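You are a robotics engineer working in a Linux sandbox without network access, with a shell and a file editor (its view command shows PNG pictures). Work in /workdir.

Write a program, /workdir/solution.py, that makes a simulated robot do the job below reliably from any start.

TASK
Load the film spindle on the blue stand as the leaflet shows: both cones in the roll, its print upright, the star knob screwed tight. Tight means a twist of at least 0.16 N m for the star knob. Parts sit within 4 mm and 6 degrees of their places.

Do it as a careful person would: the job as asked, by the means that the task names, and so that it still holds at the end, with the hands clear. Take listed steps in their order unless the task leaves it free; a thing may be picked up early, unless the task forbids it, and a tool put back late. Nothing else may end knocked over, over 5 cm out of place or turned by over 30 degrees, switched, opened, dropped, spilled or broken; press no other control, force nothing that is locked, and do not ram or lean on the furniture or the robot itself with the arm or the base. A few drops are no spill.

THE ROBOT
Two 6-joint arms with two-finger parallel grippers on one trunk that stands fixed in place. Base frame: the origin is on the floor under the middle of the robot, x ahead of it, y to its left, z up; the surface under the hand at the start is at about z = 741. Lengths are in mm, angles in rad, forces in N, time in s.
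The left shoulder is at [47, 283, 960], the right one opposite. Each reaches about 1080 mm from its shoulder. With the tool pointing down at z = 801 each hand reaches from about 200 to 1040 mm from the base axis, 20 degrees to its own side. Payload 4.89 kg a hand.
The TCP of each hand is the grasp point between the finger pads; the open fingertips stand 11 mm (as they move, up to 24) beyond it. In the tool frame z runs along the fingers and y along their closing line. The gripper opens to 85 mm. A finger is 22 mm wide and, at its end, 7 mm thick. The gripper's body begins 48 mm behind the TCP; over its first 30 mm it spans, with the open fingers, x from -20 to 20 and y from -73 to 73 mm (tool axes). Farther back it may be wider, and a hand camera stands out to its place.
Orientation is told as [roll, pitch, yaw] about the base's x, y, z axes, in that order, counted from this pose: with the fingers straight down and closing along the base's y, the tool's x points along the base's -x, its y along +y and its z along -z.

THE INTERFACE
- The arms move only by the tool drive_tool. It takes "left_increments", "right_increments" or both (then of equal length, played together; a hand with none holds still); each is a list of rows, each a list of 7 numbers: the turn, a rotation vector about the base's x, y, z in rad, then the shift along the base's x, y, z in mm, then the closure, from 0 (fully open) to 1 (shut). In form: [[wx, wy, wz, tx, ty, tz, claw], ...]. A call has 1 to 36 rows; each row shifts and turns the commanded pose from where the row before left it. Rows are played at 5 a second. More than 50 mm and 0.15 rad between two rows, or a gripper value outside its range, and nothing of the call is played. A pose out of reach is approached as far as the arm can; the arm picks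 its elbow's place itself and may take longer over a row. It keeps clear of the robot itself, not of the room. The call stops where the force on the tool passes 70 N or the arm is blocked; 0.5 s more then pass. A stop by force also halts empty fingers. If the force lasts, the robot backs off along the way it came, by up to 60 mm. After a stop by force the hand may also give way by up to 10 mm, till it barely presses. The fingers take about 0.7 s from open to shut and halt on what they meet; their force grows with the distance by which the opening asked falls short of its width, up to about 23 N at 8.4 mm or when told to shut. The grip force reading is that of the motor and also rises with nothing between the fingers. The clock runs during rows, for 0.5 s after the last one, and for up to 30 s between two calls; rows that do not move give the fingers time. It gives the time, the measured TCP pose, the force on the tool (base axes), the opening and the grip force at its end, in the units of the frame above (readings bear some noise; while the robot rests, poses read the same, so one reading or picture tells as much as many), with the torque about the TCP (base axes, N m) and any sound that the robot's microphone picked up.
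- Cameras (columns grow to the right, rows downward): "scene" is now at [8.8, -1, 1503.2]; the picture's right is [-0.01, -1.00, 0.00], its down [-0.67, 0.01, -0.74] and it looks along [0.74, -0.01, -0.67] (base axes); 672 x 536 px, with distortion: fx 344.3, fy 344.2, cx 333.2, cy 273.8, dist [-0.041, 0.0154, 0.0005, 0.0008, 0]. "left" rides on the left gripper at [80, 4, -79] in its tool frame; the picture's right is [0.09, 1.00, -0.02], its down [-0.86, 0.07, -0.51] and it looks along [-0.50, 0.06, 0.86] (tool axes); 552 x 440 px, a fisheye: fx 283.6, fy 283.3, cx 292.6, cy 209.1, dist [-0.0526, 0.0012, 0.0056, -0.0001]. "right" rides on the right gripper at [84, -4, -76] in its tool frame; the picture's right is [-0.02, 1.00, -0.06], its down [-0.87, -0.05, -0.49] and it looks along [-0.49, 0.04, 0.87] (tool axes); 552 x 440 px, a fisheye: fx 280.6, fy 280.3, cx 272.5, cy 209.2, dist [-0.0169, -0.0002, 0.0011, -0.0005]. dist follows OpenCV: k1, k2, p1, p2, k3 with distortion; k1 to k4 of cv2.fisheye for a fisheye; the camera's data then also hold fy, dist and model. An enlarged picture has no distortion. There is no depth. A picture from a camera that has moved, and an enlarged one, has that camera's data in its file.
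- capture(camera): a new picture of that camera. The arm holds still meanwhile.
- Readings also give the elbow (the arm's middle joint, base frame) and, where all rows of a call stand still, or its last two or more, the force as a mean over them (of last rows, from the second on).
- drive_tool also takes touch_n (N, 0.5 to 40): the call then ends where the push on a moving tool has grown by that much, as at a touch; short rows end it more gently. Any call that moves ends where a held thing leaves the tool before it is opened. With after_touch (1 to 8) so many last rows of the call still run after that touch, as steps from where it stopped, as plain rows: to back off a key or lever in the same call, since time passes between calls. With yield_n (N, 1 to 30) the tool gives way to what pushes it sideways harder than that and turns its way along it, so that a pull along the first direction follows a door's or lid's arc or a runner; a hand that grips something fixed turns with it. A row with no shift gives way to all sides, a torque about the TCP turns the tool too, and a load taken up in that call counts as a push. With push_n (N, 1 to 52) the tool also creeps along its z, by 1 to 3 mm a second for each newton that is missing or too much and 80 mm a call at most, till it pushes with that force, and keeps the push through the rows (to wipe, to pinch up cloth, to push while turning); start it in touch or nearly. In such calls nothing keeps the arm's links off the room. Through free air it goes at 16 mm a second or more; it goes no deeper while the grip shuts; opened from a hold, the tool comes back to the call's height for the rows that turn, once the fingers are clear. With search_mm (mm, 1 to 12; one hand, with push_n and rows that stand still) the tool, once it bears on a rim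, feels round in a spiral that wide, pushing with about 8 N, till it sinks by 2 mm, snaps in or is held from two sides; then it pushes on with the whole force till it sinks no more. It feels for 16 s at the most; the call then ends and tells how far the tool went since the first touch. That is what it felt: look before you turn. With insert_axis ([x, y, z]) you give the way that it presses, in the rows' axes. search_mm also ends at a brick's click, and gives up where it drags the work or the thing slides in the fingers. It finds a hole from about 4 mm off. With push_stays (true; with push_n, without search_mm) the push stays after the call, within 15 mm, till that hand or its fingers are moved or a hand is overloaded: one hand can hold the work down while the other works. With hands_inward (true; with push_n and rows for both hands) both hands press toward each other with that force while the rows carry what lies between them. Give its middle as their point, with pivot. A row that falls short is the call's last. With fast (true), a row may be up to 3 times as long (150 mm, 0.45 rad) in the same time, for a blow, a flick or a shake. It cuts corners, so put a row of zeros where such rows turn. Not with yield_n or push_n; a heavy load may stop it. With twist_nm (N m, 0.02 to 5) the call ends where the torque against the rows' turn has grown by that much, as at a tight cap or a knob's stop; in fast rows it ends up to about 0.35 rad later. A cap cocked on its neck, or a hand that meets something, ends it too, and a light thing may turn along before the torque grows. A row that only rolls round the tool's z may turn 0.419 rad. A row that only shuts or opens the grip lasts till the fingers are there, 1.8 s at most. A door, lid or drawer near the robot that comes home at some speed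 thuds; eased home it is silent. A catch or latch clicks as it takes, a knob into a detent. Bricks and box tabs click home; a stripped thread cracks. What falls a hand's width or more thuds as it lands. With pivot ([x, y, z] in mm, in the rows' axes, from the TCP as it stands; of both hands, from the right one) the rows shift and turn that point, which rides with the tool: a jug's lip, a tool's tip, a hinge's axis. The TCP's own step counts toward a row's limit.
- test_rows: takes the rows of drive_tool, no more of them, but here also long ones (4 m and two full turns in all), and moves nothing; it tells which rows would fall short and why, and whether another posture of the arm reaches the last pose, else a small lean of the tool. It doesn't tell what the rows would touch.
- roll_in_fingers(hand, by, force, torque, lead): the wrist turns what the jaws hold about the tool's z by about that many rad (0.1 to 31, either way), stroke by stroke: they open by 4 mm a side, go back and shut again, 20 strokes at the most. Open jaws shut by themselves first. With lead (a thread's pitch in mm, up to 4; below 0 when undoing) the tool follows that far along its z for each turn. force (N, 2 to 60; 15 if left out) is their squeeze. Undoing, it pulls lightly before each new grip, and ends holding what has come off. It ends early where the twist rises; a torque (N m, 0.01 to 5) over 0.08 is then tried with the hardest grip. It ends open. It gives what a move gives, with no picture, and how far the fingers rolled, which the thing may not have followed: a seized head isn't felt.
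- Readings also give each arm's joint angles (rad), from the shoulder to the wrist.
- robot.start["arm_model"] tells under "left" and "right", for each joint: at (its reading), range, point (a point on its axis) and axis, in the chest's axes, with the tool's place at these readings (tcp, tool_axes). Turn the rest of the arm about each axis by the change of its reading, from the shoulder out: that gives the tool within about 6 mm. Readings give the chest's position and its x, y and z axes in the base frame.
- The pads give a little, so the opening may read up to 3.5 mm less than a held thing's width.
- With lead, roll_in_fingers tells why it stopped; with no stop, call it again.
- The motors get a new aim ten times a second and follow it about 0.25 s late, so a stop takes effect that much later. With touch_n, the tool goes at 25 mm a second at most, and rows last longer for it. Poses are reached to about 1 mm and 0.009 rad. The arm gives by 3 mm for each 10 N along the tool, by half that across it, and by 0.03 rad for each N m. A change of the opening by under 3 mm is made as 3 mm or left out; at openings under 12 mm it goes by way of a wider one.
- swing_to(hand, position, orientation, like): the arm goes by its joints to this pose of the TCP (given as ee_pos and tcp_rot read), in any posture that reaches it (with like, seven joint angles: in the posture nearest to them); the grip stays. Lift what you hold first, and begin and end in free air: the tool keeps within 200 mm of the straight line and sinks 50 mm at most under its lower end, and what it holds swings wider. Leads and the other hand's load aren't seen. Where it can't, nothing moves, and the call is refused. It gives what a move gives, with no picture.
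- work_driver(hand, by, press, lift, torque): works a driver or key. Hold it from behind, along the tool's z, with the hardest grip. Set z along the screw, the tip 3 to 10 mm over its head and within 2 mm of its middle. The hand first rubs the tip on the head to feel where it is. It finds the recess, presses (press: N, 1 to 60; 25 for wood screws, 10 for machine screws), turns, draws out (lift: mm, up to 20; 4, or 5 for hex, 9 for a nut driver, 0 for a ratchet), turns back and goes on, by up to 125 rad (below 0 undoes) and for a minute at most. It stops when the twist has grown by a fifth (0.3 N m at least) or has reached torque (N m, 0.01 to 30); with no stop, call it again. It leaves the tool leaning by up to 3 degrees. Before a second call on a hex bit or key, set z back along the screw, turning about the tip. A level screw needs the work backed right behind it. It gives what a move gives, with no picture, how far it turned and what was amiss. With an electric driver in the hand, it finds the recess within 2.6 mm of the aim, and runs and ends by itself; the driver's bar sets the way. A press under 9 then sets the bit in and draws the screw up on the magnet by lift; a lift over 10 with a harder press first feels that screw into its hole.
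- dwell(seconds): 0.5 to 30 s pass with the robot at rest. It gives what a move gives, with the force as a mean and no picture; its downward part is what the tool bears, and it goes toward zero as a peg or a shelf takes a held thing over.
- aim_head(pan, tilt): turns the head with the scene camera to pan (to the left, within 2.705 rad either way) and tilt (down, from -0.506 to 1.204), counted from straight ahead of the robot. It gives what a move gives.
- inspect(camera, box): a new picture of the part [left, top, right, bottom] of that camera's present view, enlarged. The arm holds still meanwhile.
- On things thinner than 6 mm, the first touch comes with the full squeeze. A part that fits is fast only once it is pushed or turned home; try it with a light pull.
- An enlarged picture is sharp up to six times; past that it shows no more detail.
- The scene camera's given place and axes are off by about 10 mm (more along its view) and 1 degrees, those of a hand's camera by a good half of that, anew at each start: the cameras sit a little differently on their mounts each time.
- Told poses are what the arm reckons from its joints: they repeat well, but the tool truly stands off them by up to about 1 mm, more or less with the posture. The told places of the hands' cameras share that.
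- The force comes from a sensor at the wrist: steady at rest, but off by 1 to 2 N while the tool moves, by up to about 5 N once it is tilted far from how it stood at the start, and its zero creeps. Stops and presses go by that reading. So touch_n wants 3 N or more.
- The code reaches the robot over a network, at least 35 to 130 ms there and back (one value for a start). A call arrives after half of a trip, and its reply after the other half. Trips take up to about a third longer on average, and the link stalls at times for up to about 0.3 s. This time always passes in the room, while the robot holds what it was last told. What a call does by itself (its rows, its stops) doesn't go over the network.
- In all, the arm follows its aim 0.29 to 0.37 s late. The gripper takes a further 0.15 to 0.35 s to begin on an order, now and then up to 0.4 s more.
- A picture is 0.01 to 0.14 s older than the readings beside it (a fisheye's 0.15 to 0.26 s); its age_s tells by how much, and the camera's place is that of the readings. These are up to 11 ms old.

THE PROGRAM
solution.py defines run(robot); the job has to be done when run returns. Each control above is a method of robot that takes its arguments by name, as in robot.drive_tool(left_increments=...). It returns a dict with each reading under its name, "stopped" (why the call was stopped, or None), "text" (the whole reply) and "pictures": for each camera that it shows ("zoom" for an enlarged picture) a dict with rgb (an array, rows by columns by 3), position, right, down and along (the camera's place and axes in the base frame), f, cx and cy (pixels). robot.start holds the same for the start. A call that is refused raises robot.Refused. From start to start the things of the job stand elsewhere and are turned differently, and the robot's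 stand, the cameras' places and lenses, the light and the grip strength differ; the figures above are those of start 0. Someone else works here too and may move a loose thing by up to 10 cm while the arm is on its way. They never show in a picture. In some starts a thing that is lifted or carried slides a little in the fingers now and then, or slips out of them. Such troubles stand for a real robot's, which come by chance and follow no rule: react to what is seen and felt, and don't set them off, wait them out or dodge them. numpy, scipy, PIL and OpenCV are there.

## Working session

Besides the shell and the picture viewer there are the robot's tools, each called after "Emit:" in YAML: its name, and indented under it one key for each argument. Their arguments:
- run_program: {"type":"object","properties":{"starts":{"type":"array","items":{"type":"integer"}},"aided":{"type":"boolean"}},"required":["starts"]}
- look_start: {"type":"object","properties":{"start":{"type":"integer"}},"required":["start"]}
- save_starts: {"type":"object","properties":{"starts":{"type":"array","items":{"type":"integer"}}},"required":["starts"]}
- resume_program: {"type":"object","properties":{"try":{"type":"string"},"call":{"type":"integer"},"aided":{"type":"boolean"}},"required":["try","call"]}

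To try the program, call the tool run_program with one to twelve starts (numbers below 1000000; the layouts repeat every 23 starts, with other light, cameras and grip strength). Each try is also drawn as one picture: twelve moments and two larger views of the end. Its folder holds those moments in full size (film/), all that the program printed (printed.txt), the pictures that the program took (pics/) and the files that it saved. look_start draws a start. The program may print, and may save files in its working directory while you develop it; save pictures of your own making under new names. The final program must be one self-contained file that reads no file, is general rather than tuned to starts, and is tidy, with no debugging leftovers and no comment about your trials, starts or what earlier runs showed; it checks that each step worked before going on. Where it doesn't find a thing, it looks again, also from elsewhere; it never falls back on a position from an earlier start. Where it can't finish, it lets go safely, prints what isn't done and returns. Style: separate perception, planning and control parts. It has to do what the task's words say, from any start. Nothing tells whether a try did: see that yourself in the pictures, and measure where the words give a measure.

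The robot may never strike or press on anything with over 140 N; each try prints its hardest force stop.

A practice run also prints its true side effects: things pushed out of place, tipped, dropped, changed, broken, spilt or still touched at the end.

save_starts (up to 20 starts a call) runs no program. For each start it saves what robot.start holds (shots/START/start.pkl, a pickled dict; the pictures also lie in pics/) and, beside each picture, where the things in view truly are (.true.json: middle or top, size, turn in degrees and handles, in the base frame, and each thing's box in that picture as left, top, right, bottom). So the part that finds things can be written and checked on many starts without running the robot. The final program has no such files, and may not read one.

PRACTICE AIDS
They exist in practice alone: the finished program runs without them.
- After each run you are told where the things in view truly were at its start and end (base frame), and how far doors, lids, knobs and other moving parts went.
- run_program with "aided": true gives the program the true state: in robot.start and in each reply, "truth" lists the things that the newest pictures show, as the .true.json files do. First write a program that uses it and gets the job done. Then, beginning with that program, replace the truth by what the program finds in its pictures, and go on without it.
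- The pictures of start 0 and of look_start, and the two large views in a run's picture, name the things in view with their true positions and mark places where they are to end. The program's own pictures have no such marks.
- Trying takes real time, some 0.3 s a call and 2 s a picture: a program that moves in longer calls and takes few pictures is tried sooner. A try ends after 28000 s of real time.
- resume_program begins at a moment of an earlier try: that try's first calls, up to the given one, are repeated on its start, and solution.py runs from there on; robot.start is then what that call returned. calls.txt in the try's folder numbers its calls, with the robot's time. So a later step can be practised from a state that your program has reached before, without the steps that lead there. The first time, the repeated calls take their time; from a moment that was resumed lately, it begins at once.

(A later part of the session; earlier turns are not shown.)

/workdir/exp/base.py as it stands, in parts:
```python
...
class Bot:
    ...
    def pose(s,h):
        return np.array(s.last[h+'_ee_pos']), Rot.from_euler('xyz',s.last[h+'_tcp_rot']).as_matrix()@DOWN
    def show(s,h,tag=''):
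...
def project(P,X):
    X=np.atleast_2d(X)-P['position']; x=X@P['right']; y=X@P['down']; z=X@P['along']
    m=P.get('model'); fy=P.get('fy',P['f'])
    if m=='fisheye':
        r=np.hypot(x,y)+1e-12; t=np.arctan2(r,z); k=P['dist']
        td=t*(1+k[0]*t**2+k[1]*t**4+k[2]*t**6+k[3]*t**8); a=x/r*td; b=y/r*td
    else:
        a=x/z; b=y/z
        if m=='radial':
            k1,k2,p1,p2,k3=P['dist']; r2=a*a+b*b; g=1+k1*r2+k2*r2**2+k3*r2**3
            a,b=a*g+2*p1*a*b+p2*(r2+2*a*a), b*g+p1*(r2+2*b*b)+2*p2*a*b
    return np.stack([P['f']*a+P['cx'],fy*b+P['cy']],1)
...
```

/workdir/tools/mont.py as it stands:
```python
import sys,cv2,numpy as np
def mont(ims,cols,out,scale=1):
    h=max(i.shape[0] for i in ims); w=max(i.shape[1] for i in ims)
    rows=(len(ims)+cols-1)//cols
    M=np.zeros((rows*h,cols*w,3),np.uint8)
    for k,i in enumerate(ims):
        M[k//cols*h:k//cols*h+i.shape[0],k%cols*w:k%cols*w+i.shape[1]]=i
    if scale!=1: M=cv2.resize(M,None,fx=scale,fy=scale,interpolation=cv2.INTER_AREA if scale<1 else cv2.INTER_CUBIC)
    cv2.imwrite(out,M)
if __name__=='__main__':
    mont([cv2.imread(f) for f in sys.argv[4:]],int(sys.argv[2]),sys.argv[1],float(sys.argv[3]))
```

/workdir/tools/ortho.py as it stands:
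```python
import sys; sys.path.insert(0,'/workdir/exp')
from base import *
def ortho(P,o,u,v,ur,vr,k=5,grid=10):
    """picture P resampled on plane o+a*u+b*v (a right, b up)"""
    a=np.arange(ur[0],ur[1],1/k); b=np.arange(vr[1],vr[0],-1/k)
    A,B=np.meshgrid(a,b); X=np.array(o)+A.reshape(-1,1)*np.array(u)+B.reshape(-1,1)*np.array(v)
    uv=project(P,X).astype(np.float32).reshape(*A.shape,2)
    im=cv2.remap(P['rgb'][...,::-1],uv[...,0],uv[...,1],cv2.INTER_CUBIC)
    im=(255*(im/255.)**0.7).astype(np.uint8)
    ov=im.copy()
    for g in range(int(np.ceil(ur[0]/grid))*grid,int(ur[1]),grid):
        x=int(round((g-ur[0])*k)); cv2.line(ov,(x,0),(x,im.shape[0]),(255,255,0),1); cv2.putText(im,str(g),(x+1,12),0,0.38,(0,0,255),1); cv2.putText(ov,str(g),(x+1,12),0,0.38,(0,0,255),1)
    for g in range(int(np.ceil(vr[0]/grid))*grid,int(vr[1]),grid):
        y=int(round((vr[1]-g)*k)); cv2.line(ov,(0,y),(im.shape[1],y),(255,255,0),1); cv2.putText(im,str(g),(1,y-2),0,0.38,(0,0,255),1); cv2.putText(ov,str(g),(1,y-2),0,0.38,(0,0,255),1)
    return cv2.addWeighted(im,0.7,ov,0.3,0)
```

```bash
cd /workdir && python3 - <<'X'
import sys,glob; sys.path.insert(0,'tools')
from ortho import *; from mont import mont
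ims=[]
for k,f in enumerate(sorted(glob.glob('runs/01[45]_*/log.pkl'))):
    L=pickle.load(open(f,'rb'))
    if k in(0,12): print(f,[t['name'] for t in L[0]['truth']],[(l['box'],l['pic']['rgb'].shape,l['pic']['f']) for l in L])
    if k%3: continue
    for l in L:
        im=l['pic']['rgb'][...,::-1]; ims.append(cv2.resize(im,None,fx=330/max(im.shape),fy=330/max(im.shape),interpolation=cv2.INTER_AREA))
mont(ims,6,'my/m1.png')
X
```

```text
runs/014_start0/log.pkl [] [(None, (536, 672, 3), 344.3), ([np.float64(91.80251083814201), np.float64(187.95010411165208), np.float64(357.1108573401243), np.float64(363.00910242697114)], (538, 672, 3), 853.1), ([np.float64(309.52288168358695), np.float64(187.95322030307267), np.float64(575.7951993004032), np.float64(362.96566930499034)], (538, 672, 3), 856.1)]
runs/015_start12/log.pkl ['spindle', 'brass pulley', 'side plate', 'printed film roll', 'side plate', 'red brake disc', 'star knob'] [(None, (536, 672, 3), 405.3), ([np.float64(80.9439263353051), np.float64(170.11720491624345), np.float64(382.00065669709056), np.float64(375.5225336807097)], (538, 672, 3), 852.7), ([np.float64(326.23484911023684), np.float64(170.1098359160522), np.float64(629.0280969846085), np.float64(375.419199131186)], (538, 672, 3), 854.0)]
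```

View /workdir/my/m1.png

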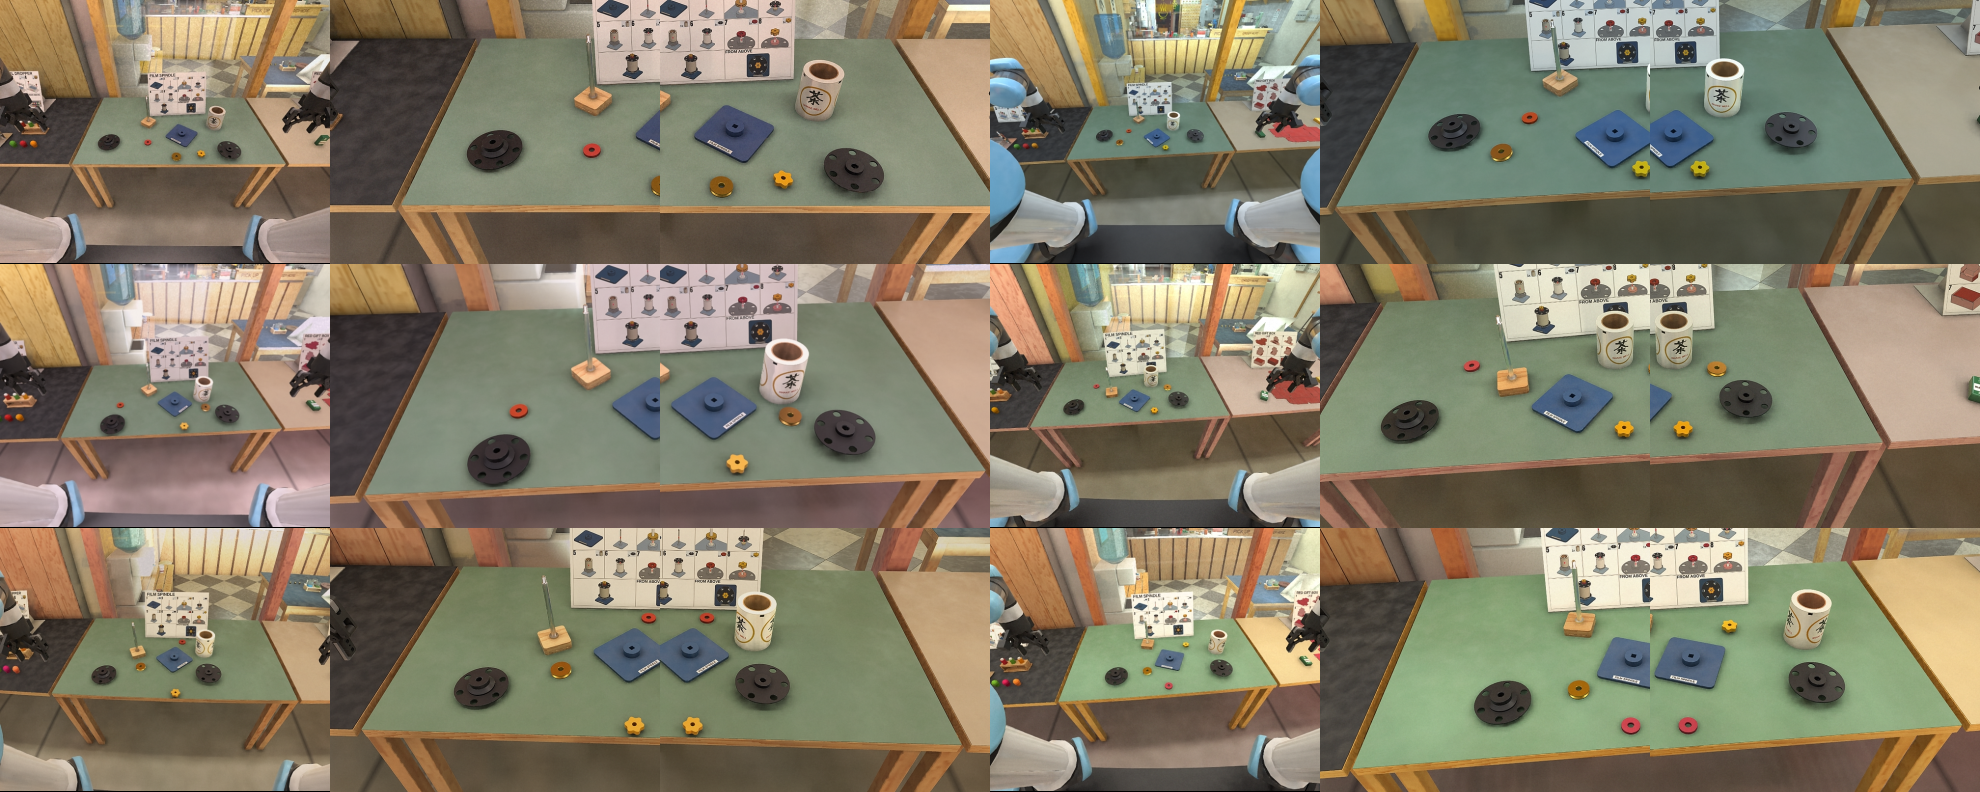

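```bash
cd /workdir && cat > src/10_geometry.py <<'X'
"""Loads the film spindle on the blue stand in the leaflet's order.

Geometry    frames, and the shapes of the parts and of the hand
Perception  finds things by colour and measures them by fitting their edges
Planning    chooses arms, grasps and heights that are in reach and clear
Control     moves the arms, and runs and checks the steps of the job

Lengths are in mm, angles in rad, forces in N and torques in N m.
"""
from collections import namedtuple
from dataclasses import dataclass, replace
from itertools import product

import cv2
import numpy as np
from scipy.optimize import least_squares
from scipy.spatial.transform import Rotation

# =============================================================================
# Geometry
# =============================================================================

DEG = np.pi / 180
X, Y, UP = np.eye(3)
FINGERS_DOWN = np.diag([-1.0, 1.0, -1.0])


def turn(vector):
    return Rotation.from_rotvec(vector).as_matrix()


def turn_between(start, end):
    return Rotation.from_matrix(end @ start.T).as_rotvec()


def norm(vectors):
    return np.linalg.norm(vectors, axis=-1)


def unit(vectors):
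    return vectors / (norm(vectors)[..., None] + 1e-12)


def wrap(angle, period=2 * np.pi):
    return (angle + period / 2) % period - period / 2


def bearing(vector):
    return np.arctan2(vector[..., 1], vector[..., 0])


def ramp(value, zero, one):
    return np.clip((value - zero) / (one - zero), 0, 1)


def attitude(azimuth, lean=0.0):
    """The tool's axes with the fingers leaning from straight down toward azimuth."""
    return turn(UP * azimuth) @ turn(-Y * lean) @ FINGERS_DOWN


class Pose:
    """A rigid frame: its axes (the columns of rot) and its origin."""

    def __init__(self, rot=np.eye(3), pos=(0, 0, 0)):
        self.rot, self.pos = rot, np.array(pos, float)

    @staticmethod
    def of(shift_and_turn):
        return Pose(turn(shift_and_turn[3:6]), shift_and_turn[:3])

    def __matmul__(self, other):
        return Pose(self.rot @ other.rot, self.apply(other.pos))

    def inverse(self):
        return Pose(self.rot.T, -self.pos @ self.rot)

    def apply(self, points):
        return np.asarray(points) @ self.rot.T + self.pos

    def local(self, points):
        return (points - self.pos) @ self.rot

    def shifted(self, shift):
        return Pose(self.rot, self.pos + shift)

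    def at_height(self, z):
        return Pose(self.rot, (*self.pos[:2], z))

    def turned(self, vector, about):
        rot = turn(vector)
        return Pose(rot @ self.rot, about + rot @ (self.pos - about))

    def toward(self, other, share):
        rot = turn(turn_between(self.rot, other.rot) * share) @ self.rot
        return Pose(rot, self.pos + (other.pos - self.pos) * share)


def circle(angle):
    return np.ones_like(angle)


def star(angle):
    return 1 + 0.115 * np.cos(6 * angle)


def square(corner):
    """The outline of a square of half side 1 with rounded corners."""
    def outline(angle):
        off, flat = np.abs(wrap(angle, np.pi / 2)), 1 - corner
        middle = flat * (np.cos(off) + np.sin(off))
        arc = middle + np.sqrt(np.maximum(middle ** 2 - 2 * flat ** 2 + corner ** 2, 0))
        return np.where(np.tan(off) <= flat, 1 / np.cos(off), arc)
    return outline


SHARP_SQUARE = square(0.0)


class Layer(namedtuple("Layer", "z0 z1 r0 r1 outline", defaults=[circle])):
    """A slice of a shape between two heights, with its radius at each."""

    def rim(self, z, angle):
        z, angle = np.broadcast_arrays(z, angle)
        radius = np.interp(z, self[:2], self[2:4]) * self.outline(angle)
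        return np.stack([radius * np.cos(angle), radius * np.sin(angle), z], -1)

    def outside(self, points):
        """How far points lie outside the layer's wall."""
        return norm(points[..., :2]) - norm(self.rim(points[..., 2], bearing(points))[..., :2])


class Shape:
    """Layers round the z axis, the way up in which the part is fitted, and a bore."""

    def __init__(self, name, layers, bore=None, period=None):
        self.name, self.period = name, period
        self.layers = [Layer(*layer) for layer in layers]
        self.bore = bore and Layer(*bore)
        self.height = self.layers[-1].z1
        self.radius = max(max(layer.r0, layer.r1) for layer in self.layers)

    def hides(self, points, eye, slack=0.3):
        rays, hidden = eye - points + 1e-9, np.zeros(len(points), bool)
        nearest = -np.sum(points[:, :2] * rays[:, :2], 1) / norm(rays[:, :2]) ** 2
        for layer in self.layers:
            ends = (np.array([[layer.z0 + slack], [layer.z1 - slack]]) - points[:, 2]) / rays[:, 2]
            first, last = np.sort(ends, 0).clip(0, 1)
            probes = points + np.stack([first, nearest.clip(first, last), last])[..., None] * rays
            solid = (last > first) & (layer.outside(probes) < -slack).any(0)
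            if self.bore:
                solid &= (self.bore.outside(probes) > slack).any(0)
            hidden |= solid
        return hidden

    def edges(self, eye):
        """Points on the edges that show from eye, and the edges' directions there."""
        points, ahead, rings = [], [], set()
        around = np.arange(0, 360, 1.0) * DEG
        for layer in self.layers + ([self.bore] if self.bore else []):
            for z, radius in ((layer.z0, layer.r0), (layer.z1, layer.r1)):
                if (z, radius) not in rings:
                    rings.add((z, radius))
                    angles = np.linspace(0, 2 * np.pi, int(18 * radius ** 0.5), endpoint=False) + 0.03
                    points.append(layer.rim(z, angles))
                    ahead.append(layer.rim(z, angles + 0.005))
            if layer is not self.bore and layer.z1 - layer.z0 > 4:
                sides = wrap(bearing(layer.rim(layer.z0, around) - eye) - bearing(-eye))
                uprights = around[45::90] if layer.outline is SHARP_SQUARE else around[[sides.argmin(), sides.argmax()]]
                heights = np.linspace(layer.z0, layer.z1, int(3.5 * (layer.z1 - layer.z0) ** 0.5))[1:-1]
                points += [layer.rim(heights, angle) for angle in uprights]
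                ahead += [layer.rim(heights + 0.1, angle) for angle in uprights]
        points, ahead = np.vstack(points), np.vstack(ahead)
        shown = ~self.hides(points, eye)
        return points[shown], unit(ahead - points)[shown]


STAND = Shape("stand", [(0, 8, 76, 76, square(0.16)), (8, 27, 23, 23)],
              bore=(9, 27, 6.6, 6.6, SHARP_SQUARE), period=90 * DEG)
HOLDER = Shape("holder", [(0, 25, 38, 38, square(0.16))], period=90 * DEG)
SPINDLE = Shape("spindle", [(0, 18, 6, 6, SHARP_SQUARE), (18, 23, 12.5, 12.5), (23, 187, 6.65, 6.65),
                            (187, 189.3, 6.65, 4.4), (189.3, 205, 4.4, 4.4), (205, 207, 4.4, 3.5)],
                period=90 * DEG)
PULLEY = Shape("brass pulley", [(0, 2, 25.5, 25.5), (2, 5.65, 25.5, 22), (5.65, 9.3, 22, 25.5),
                                (9.3, 11.3, 25.5, 25.5)], bore=(0, 11.3, 7.5, 7.5))
PLATE = Shape("side plate", [(0, 11, 23.75, 23.75), (11, 20.5, 23.75, 32.75), (20.5, 23.7, 32.75, 32.75),
                             (23.7, 27.3, 64.5, 64.5), (27.3, 37, 19.75, 19.75)], bore=(0, 37, 7.5, 7.5))
ROLL = Shape("film roll", [(0, 124, 50, 50)], bore=(0, 124, 36.3, 36.3))
DISC = Shape("red disc", [(0, 7.6, 21, 21)], bore=(0, 7.6, 7.5, 7.5))
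KNOB = Shape("star knob", [(0, 8.5, 9.65, 9.65), (8.5, 21, 20.8, 20.8, star)],
             bore=(0, 21, 5.2, 5.2), period=60 * DEG)


@dataclass(frozen=True, eq=False)
class Thing:
    """A shape at a place, at some scale; support is the share of its edges that were seen."""
    shape: Shape
    pose: Pose
    scale: float = 1.0
    support: float = 0.0

    def on_axis(self, height):
        return self.pose.apply(UP * height * self.scale)

    @property
    def axis(self):
        return self.pose.rot[:, 2]

    @property
    def yaw(self):
        return bearing(self.pose.rot[:, 0])

    @property
    def middle(self):
        return self.on_axis(self.shape.height / 2)

    @property
    def bottom(self):
        return self.on_axis(0 if self.axis[2] > 0 else self.shape.height)

    @property
    def top(self):
        return 2 * self.middle - self.bottom

    def hides(self, points, eye):
        return self.shape.hides(self.pose.local(points) / self.scale, self.pose.local(eye) / self.scale)

    def edges(self, eye):
        points, directions = self.shape.edges(self.pose.local(eye) / self.scale)
        return self.pose.apply(points * self.scale), directions @ self.pose.rot.T


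def standing(shape, foot, scale, yaw=0.0, inverted=False):
    """The shape standing on the point foot."""
    pose = Pose(turn(UP * yaw), foot)
    if inverted:
        pose = pose @ Pose(turn(X * np.pi), UP * shape.height * scale)
    return Thing(shape, pose, scale)


def fingertip_reach(opening):
    """How far the fingertips stand beyond the TCP: they swing on links."""
    return 24 - 57.15 + np.sqrt(57.15 ** 2 - ((opening - 12) / 2) ** 2)


class Hand(namedtuple("Hand", "pose opening")):
    """The gripper with its camera, as boxes in the tool frame."""

    def boxes(self):
        pad, tip = self.opening / 2, fingertip_reach(self.opening)
        finger = np.array([[(-11, pad, tip - 6), (11, pad + 7, tip)],
                           [(-11, pad, tip - 40), (11, pad + 14, tip - 6)],
                           [(-18, pad, -48), (18, pad + 32, tip - 40)],
                           [(-20, 0, -95), (20, max(pad + 32, 64), -45)]])
        body = [[(-38, -38, -190), (38, 38, -90)],
                [(-55, -25, -120), (65, 25, -83)],
                [(65, -18, -115), (100, 18, -80)]]
        return np.sort(np.concatenate([finger, finger * (1, -1, 1), body]), axis=1)

    def hides(self, points, eye):
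        points, eye = self.pose.local(points), self.pose.local(eye)
        boxes = self.boxes()[:8] + np.array([[-1.0], [1.0]]) * (2.0, -0.7, 2.0)
        ends = np.sort((boxes[:, :, None] - points) / (eye - points + 1e-9), axis=1)
        return (ends[:, 0].max(-1).clip(0, 1) < ends[:, 1].min(-1).clip(0, 1)).any(0)
X
cat > src/20_fit.py <<'X'


# =============================================================================
# Perception
# =============================================================================

class View:
    """A picture and its camera; error is how far the camera truly sits from its told place."""

    def __init__(self, picture, error=Pose()):
        self.picture = picture
        axes = np.column_stack([picture[name] for name in ("right", "down", "along")])
        self.told = Pose(Rotation.from_matrix(axes).as_matrix(), picture["position"])
        self.camera = self.told @ error
        self.size = np.array(picture["rgb"].shape[1::-1])
        self.slopes = {}

    def project(self, points):
        lens, local = self.picture, self.camera.local(points)
        flat, depth = local[..., :2], np.maximum(local[..., 2:], 1.0)
        if lens.get("model") == "fisheye":
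            angle = np.arctan2(norm(flat)[..., None], depth)
            flat = unit(flat) * angle * np.polyval([*lens["dist"][::-1], 1], angle ** 2)
        else:
            k1, k2 = lens.get("dist", (0, 0))[:2]
            flat = flat / depth
            flat = flat * np.polyval([k2, k1, 1], norm(flat)[..., None] ** 2)
        return flat * (lens["f"], lens.get("fy", lens["f"])) + (lens["cx"], lens["cy"])

    def shows(self, points):
        pixels = self.project(points)
        return ((pixels > 3) & (pixels < self.size - 4)).all(-1)

    def pixel_size(self, point):
        return self.camera.local(point)[2] / self.picture["f"]

    def colours(self, points):
        """The colours seen at a grid of points."""
        return cv2.remap(self.picture["rgb"], self.project(points).astype(np.float32), None, cv2.INTER_LINEAR)

    def edge_strength(self, pixels, normals, offsets, blur):
        """How clearly an edge runs across each normal at each offset; about 1 is faint."""
        blur = round(float(np.clip(blur, 0.9, 12)), 1)
        if blur not in self.slopes:
            smooth = cv2.GaussianBlur(np.sqrt(self.picture["rgb"].astype(np.float32) + 12), (0, 0), blur)
            slopes = [cv2.Sobel(smooth, -1, 1 - k, k, scale=blur / 8) for k in (0, 1)]
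            grain = np.median(norm(slopes[0][::5, ::5]))
            self.slopes[blur] = [slope / max(3.5 * grain, 0.12) for slope in slopes]
        grid = (pixels[:, None] + offsets[:, None] * normals[:, None]).astype(np.float32)
        du, dv = (cv2.remap(slope, grid, None, cv2.INTER_LINEAR) for slope in self.slopes[blur])
        nu, nv = normals.T[..., None, None]
        return np.maximum(norm(du * nu + dv * nv) - 1.5 * norm(dv * nu - du * nv), 0)


class EdgeFit:
    """Lays a thing's edges on those in a view.

    spread tells how unsure the guess is: shifts along and turns about the axes
    of frame, then the scale. The unknowns are counted in units of their spread.
    """

    def __init__(self, view, guess, frame, spread, blockers=()):
        self.view, self.guess, self.frame, self.blockers = view, guess, frame, blockers
        self.spread = np.diag(spread)[np.array(spread) > 0]
        self.unknowns = np.zeros(len(self.spread))
        self.pixel = view.pixel_size(guess.middle)

    def moved(self, points, unknowns):
        change = unknowns @ self.spread
        return (self.frame @ Pose.of(change)).apply(self.frame.local(points) * (1 + change[6]))

    def thing(self):
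        change = self.unknowns @ self.spread
        pose = Pose(turn(self.frame.rot @ change[3:6]) @ self.guess.pose.rot,
                    self.moved(self.guess.pose.pos, self.unknowns))
        return replace(self.guess, pose=pose, scale=self.guess.scale * (1 + change[6]))

    def outline(self):
        """The edges' pixels, their normals, and how each unknown moves them along these."""
        thing, eye = self.thing(), self.view.camera.pos
        points, directions = thing.edges(eye)
        shown = self.view.shows(points)
        for blocker in self.blockers:
            shown &= ~blocker.hides(points, eye)
        points, directions = points[shown], directions[shown]
        pixels = self.view.project(points)
        normals = unit(self.view.project(points + 0.1 * directions) - pixels)[:, ::-1] * (1, -1)
        guessed = self.guess.pose.apply(thing.pose.local(points) * self.guess.scale / thing.scale)
        rates = [np.sum((self.view.project(self.moved(guessed, self.unknowns + step)) - pixels) * normals, 1) / 0.01
                 for step in 0.01 * np.eye(len(self.unknowns))]
        return pixels, normals, np.array(rates).T

    def search(self, pixels, normals, rates, share):
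        """Tries many changes at once, closing in on those that meet the most edges."""
        reach = max(2.5 * share * np.percentile(norm(rates), 90), 4)
        step = reach / 40
        strength = self.view.edge_strength(pixels, normals, np.arange(-50, 51) * step, step)
        merit = cv2.GaussianBlur(cv2.dilate(strength / (strength + 2), np.ones((1, 3))), (9, 1), 1.5)
        merit[:, [0, -1]] = 0
        random, count = np.random.default_rng(0), len(self.unknowns)
        best = np.zeros((1, count))
        for width in (1.1, 0.3, 0.12, 0.05):
            tries = best[random.integers(len(best), size=1500)] + random.normal(0, width * share, (1500, count))
            tries = np.vstack([best, tries])
            places = np.rint(tries @ rates.T / step + 50).astype(int).clip(0, 100)
            scores = merit[np.arange(len(rates)), places].mean(1) - 0.003 * norm(self.unknowns + tries) ** 2
            best = tries[np.argsort(-scores)[:25]]
        self.unknowns = self.unknowns + best[0]

    def refine(self, pixels, normals, rates, reach):
        """Draws the edges onto the nearest clear ones; gives the share that then agree."""
        offsets = np.linspace(-2, 2, 41) * reach
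        strength = self.view.edge_strength(pixels, normals, offsets, 0.2 / self.pixel)
        peak = (strength > np.roll(strength, 1, 1)) & (strength >= np.roll(strength, -1, 1)) & (strength > 0.8)
        peak[:, [0, -1]] = False
        liking = peak * np.sqrt(strength) * np.exp(-0.5 * (offsets / reach) ** 2)
        rows, chosen = np.arange(len(rates)), liking.argmax(1)
        gaps, trust = offsets[chosen], peak[rows, chosen] * ramp(strength[rows, chosen], 0.5, 2)
        noise, step = max(0.5 / self.pixel, 1.5), np.zeros(len(self.unknowns))
        for _ in range(6):
            weights = trust / (1 + ((gaps - rates @ step) / (0.5 * reach)) ** 2) ** 2 / noise ** 2
            weighted = rates.T * weights
            step = np.linalg.solve(weighted @ rates + np.eye(len(step)), weighted @ gaps - self.unknowns)
        self.unknowns = self.unknowns + step
        return float(np.mean(trust * (np.abs(gaps - rates @ step) < reach)))

    def solve(self):
        support, fine = 0.0, max(0.5 / self.pixel, 0.9)
        stages = [(self.search, 1.0), (self.search, 0.3)] + [(self.refine, k * fine) for k in (2.5, 1.5, 1, 1)]
        for stage, width in stages:
            outline = self.outline()
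            if len(outline[0]) < 25:
                return replace(self.guess, support=0.0)
            support = stage(*outline, width)
        return replace(self.thing(), support=support)


def fit_standing(view, guess, shift, height=0.0, tilt=0.0, yaw=3 * DEG, scale=0.0, blockers=()):
    """Measures a thing that stands about upright, given how unsure each figure is."""
    spread = [shift, shift, height, tilt, tilt, yaw if guess.shape.period else 0, scale]
    return EdgeFit(view, guess, Pose(pos=guess.bottom), spread, blockers).solve()
X
cat > dev/lib.py <<'X'
import sys,glob,pickle,time,os
sys.path.insert(0,'/workdir/tools')
from mont import mont
for _f in sorted(glob.glob('/workdir/src/*.py')): exec(compile(open(_f).read(),_f,'exec'))
np.set_printoptions(precision=2,suppress=True,linewidth=200)
def draw(view,things,blockers=(),size=480,tag='',crop=None,flip=None):
    im=np.ascontiguousarray(view.picture['rgb'][...,::-1]); im=(255*(im/255.)**0.8).astype(np.uint8)
    o=np.zeros(2)
    if crop is not None:
        uv=view.project(things[0].edges(view.camera.pos)[0]); c=(uv.min(0)+uv.max(0))/2; r=(uv.max(0)-uv.min(0)).max()/2*crop
        o=np.maximum(c-r,0).astype(int); e=(c+r).astype(int); im=im[o[1]:e[1],o[0]:e[0]]
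    k=size/max(im.shape); im=cv2.resize(im,None,fx=k,fy=k,interpolation=cv2.INTER_CUBIC if k>1 else cv2.INTER_AREA)
    for t,col in zip(things,[(255,0,255),(0,255,255),(255,255,0),(0,0,255)]*9):
        p,_=t.edges(view.camera.pos); ok=np.ones(len(p),bool)
        for b in blockers: ok&=~b.hides(p,view.camera.pos)
        for u in (view.project(p[ok])-o+.5)*k-.5:
            if np.abs(u).max()<5000: cv2.circle(im,(int(u[0]*16),int(u[1]*16)),14,col,-1,cv2.LINE_AA,4)
    if flip if flip is not None else view.camera.pos[2]<1400: im=np.ascontiguousarray(im[::-1,::-1])
    cv2.putText(im,tag,(3,16),0,0.5,(0,0,0),3);cv2.putText(im,tag,(3,16),0,0.5,(255,255,255),1)
    return im
def tool(state,h): return Pose(Rotation.from_euler('xyz',state[h+'_tcp_rot']).as_matrix()@FINGERS_DOWN,state[h+'_ee_pos'])
X
cat > dev/t1.py <<'X'
from lib import *
L=pickle.load(open('runs/006_start52/log.pkl','rb'))
G={'plateA':standing(PLATE,(729,358,741),1,0,True),'pulley':standing(PULLEY,(654,104,741),1),'stand':standing(STAND,(735,-22,741),1,-147*DEG),'plateB':standing(PLATE,(694,-397,741),1),'knob':standing(KNOB,(619,-198,741),1,174*DEG),'disc':standing(DISC,(701,-210,741),1),'roll':standing(ROLL,(904,-254,741),1),'holder':standing(HOLDER,(856,94,741),1,-76*DEG)}
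G['stand2']=G['stand']
ims=[]
for l in L:
    n=l['tag'].split('_')[0]
    if n not in G or 'side' in l['tag']: continue
    v=View(l['pic']); hd=[Hand(tool(l['state'],l['cam']),85)]
    t0=time.time(); f=fit_standing(v,G[n],7,6,1*DEG,blockers=hd)
    print(l['tag'],f.bottom-G[n].bottom,f.axis,round(f.support,2),round(time.time()-t0,2))
    ims.append(draw(v,[f],hd,480,l['tag']))
mont(ims[:16],4,'my/m1.png')
X
python3 dev/t1.py
```

```text
plateA_top [-6.45 -7.55  1.96] [-0.02 -0.02 -1.  ] 0.69 0.1
plateA_obl [-6.39 -6.83 -0.53] [-0.01 -0.02 -1.  ] 0.65 0.09
pulley_top [-7.7  -4.97  4.47] [0. 0. 1.] 0.91 0.06
pulley_obl [-8.09 -4.42  0.3 ] [0.01 0.01 1.  ] 0.97 0.06
stand_top [-6.2  -7.65  2.93] [0.   0.01 1.  ] 0.55 0.06
stand_obl [-5.72 -6.83  0.02] [0.   0.01 1.  ] 0.45 0.07
plateB_top [ 1.69 -3.54  3.57] [0.02 0.01 1.  ] 0.78 0.07
plateB_obl [ 0.75 -3.13  4.08] [-0.  0.  1.] 0.73 0.07
knob_top [ 2.28 -3.92 -7.22] [-0.01  0.    1.  ] 0.96 0.04
knob_obl [ 8.42 -3.15 -2.98] [0. 0. 1.] 0.84 0.05
disc_top [ 3.92 -0.37  2.12] [-0. -0.  1.] 0.87 0.04
disc_obl [3.61 0.54 2.38] [-0.01 -0.    1.  ] 0.95 0.04
stand2_top [ 3.12 -1.08 -0.99] [ 0.   -0.01  1.  ] 0.93 0.05
stand2_obl [ 2.4  -1.69  2.51] [-0.  0.  1.] 0.65 0.05
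roll_top [-0.98 -2.41  3.11] [ 0.02 -0.01  1.  ] 0.91 0.06
roll_obl [ 1.35 -3.41  2.38] [0. 0. 1.] 0.97 0.05
holder [-6.84 -6.23 -4.03] [0.   0.02 1.  ] 0.92 0.04
```

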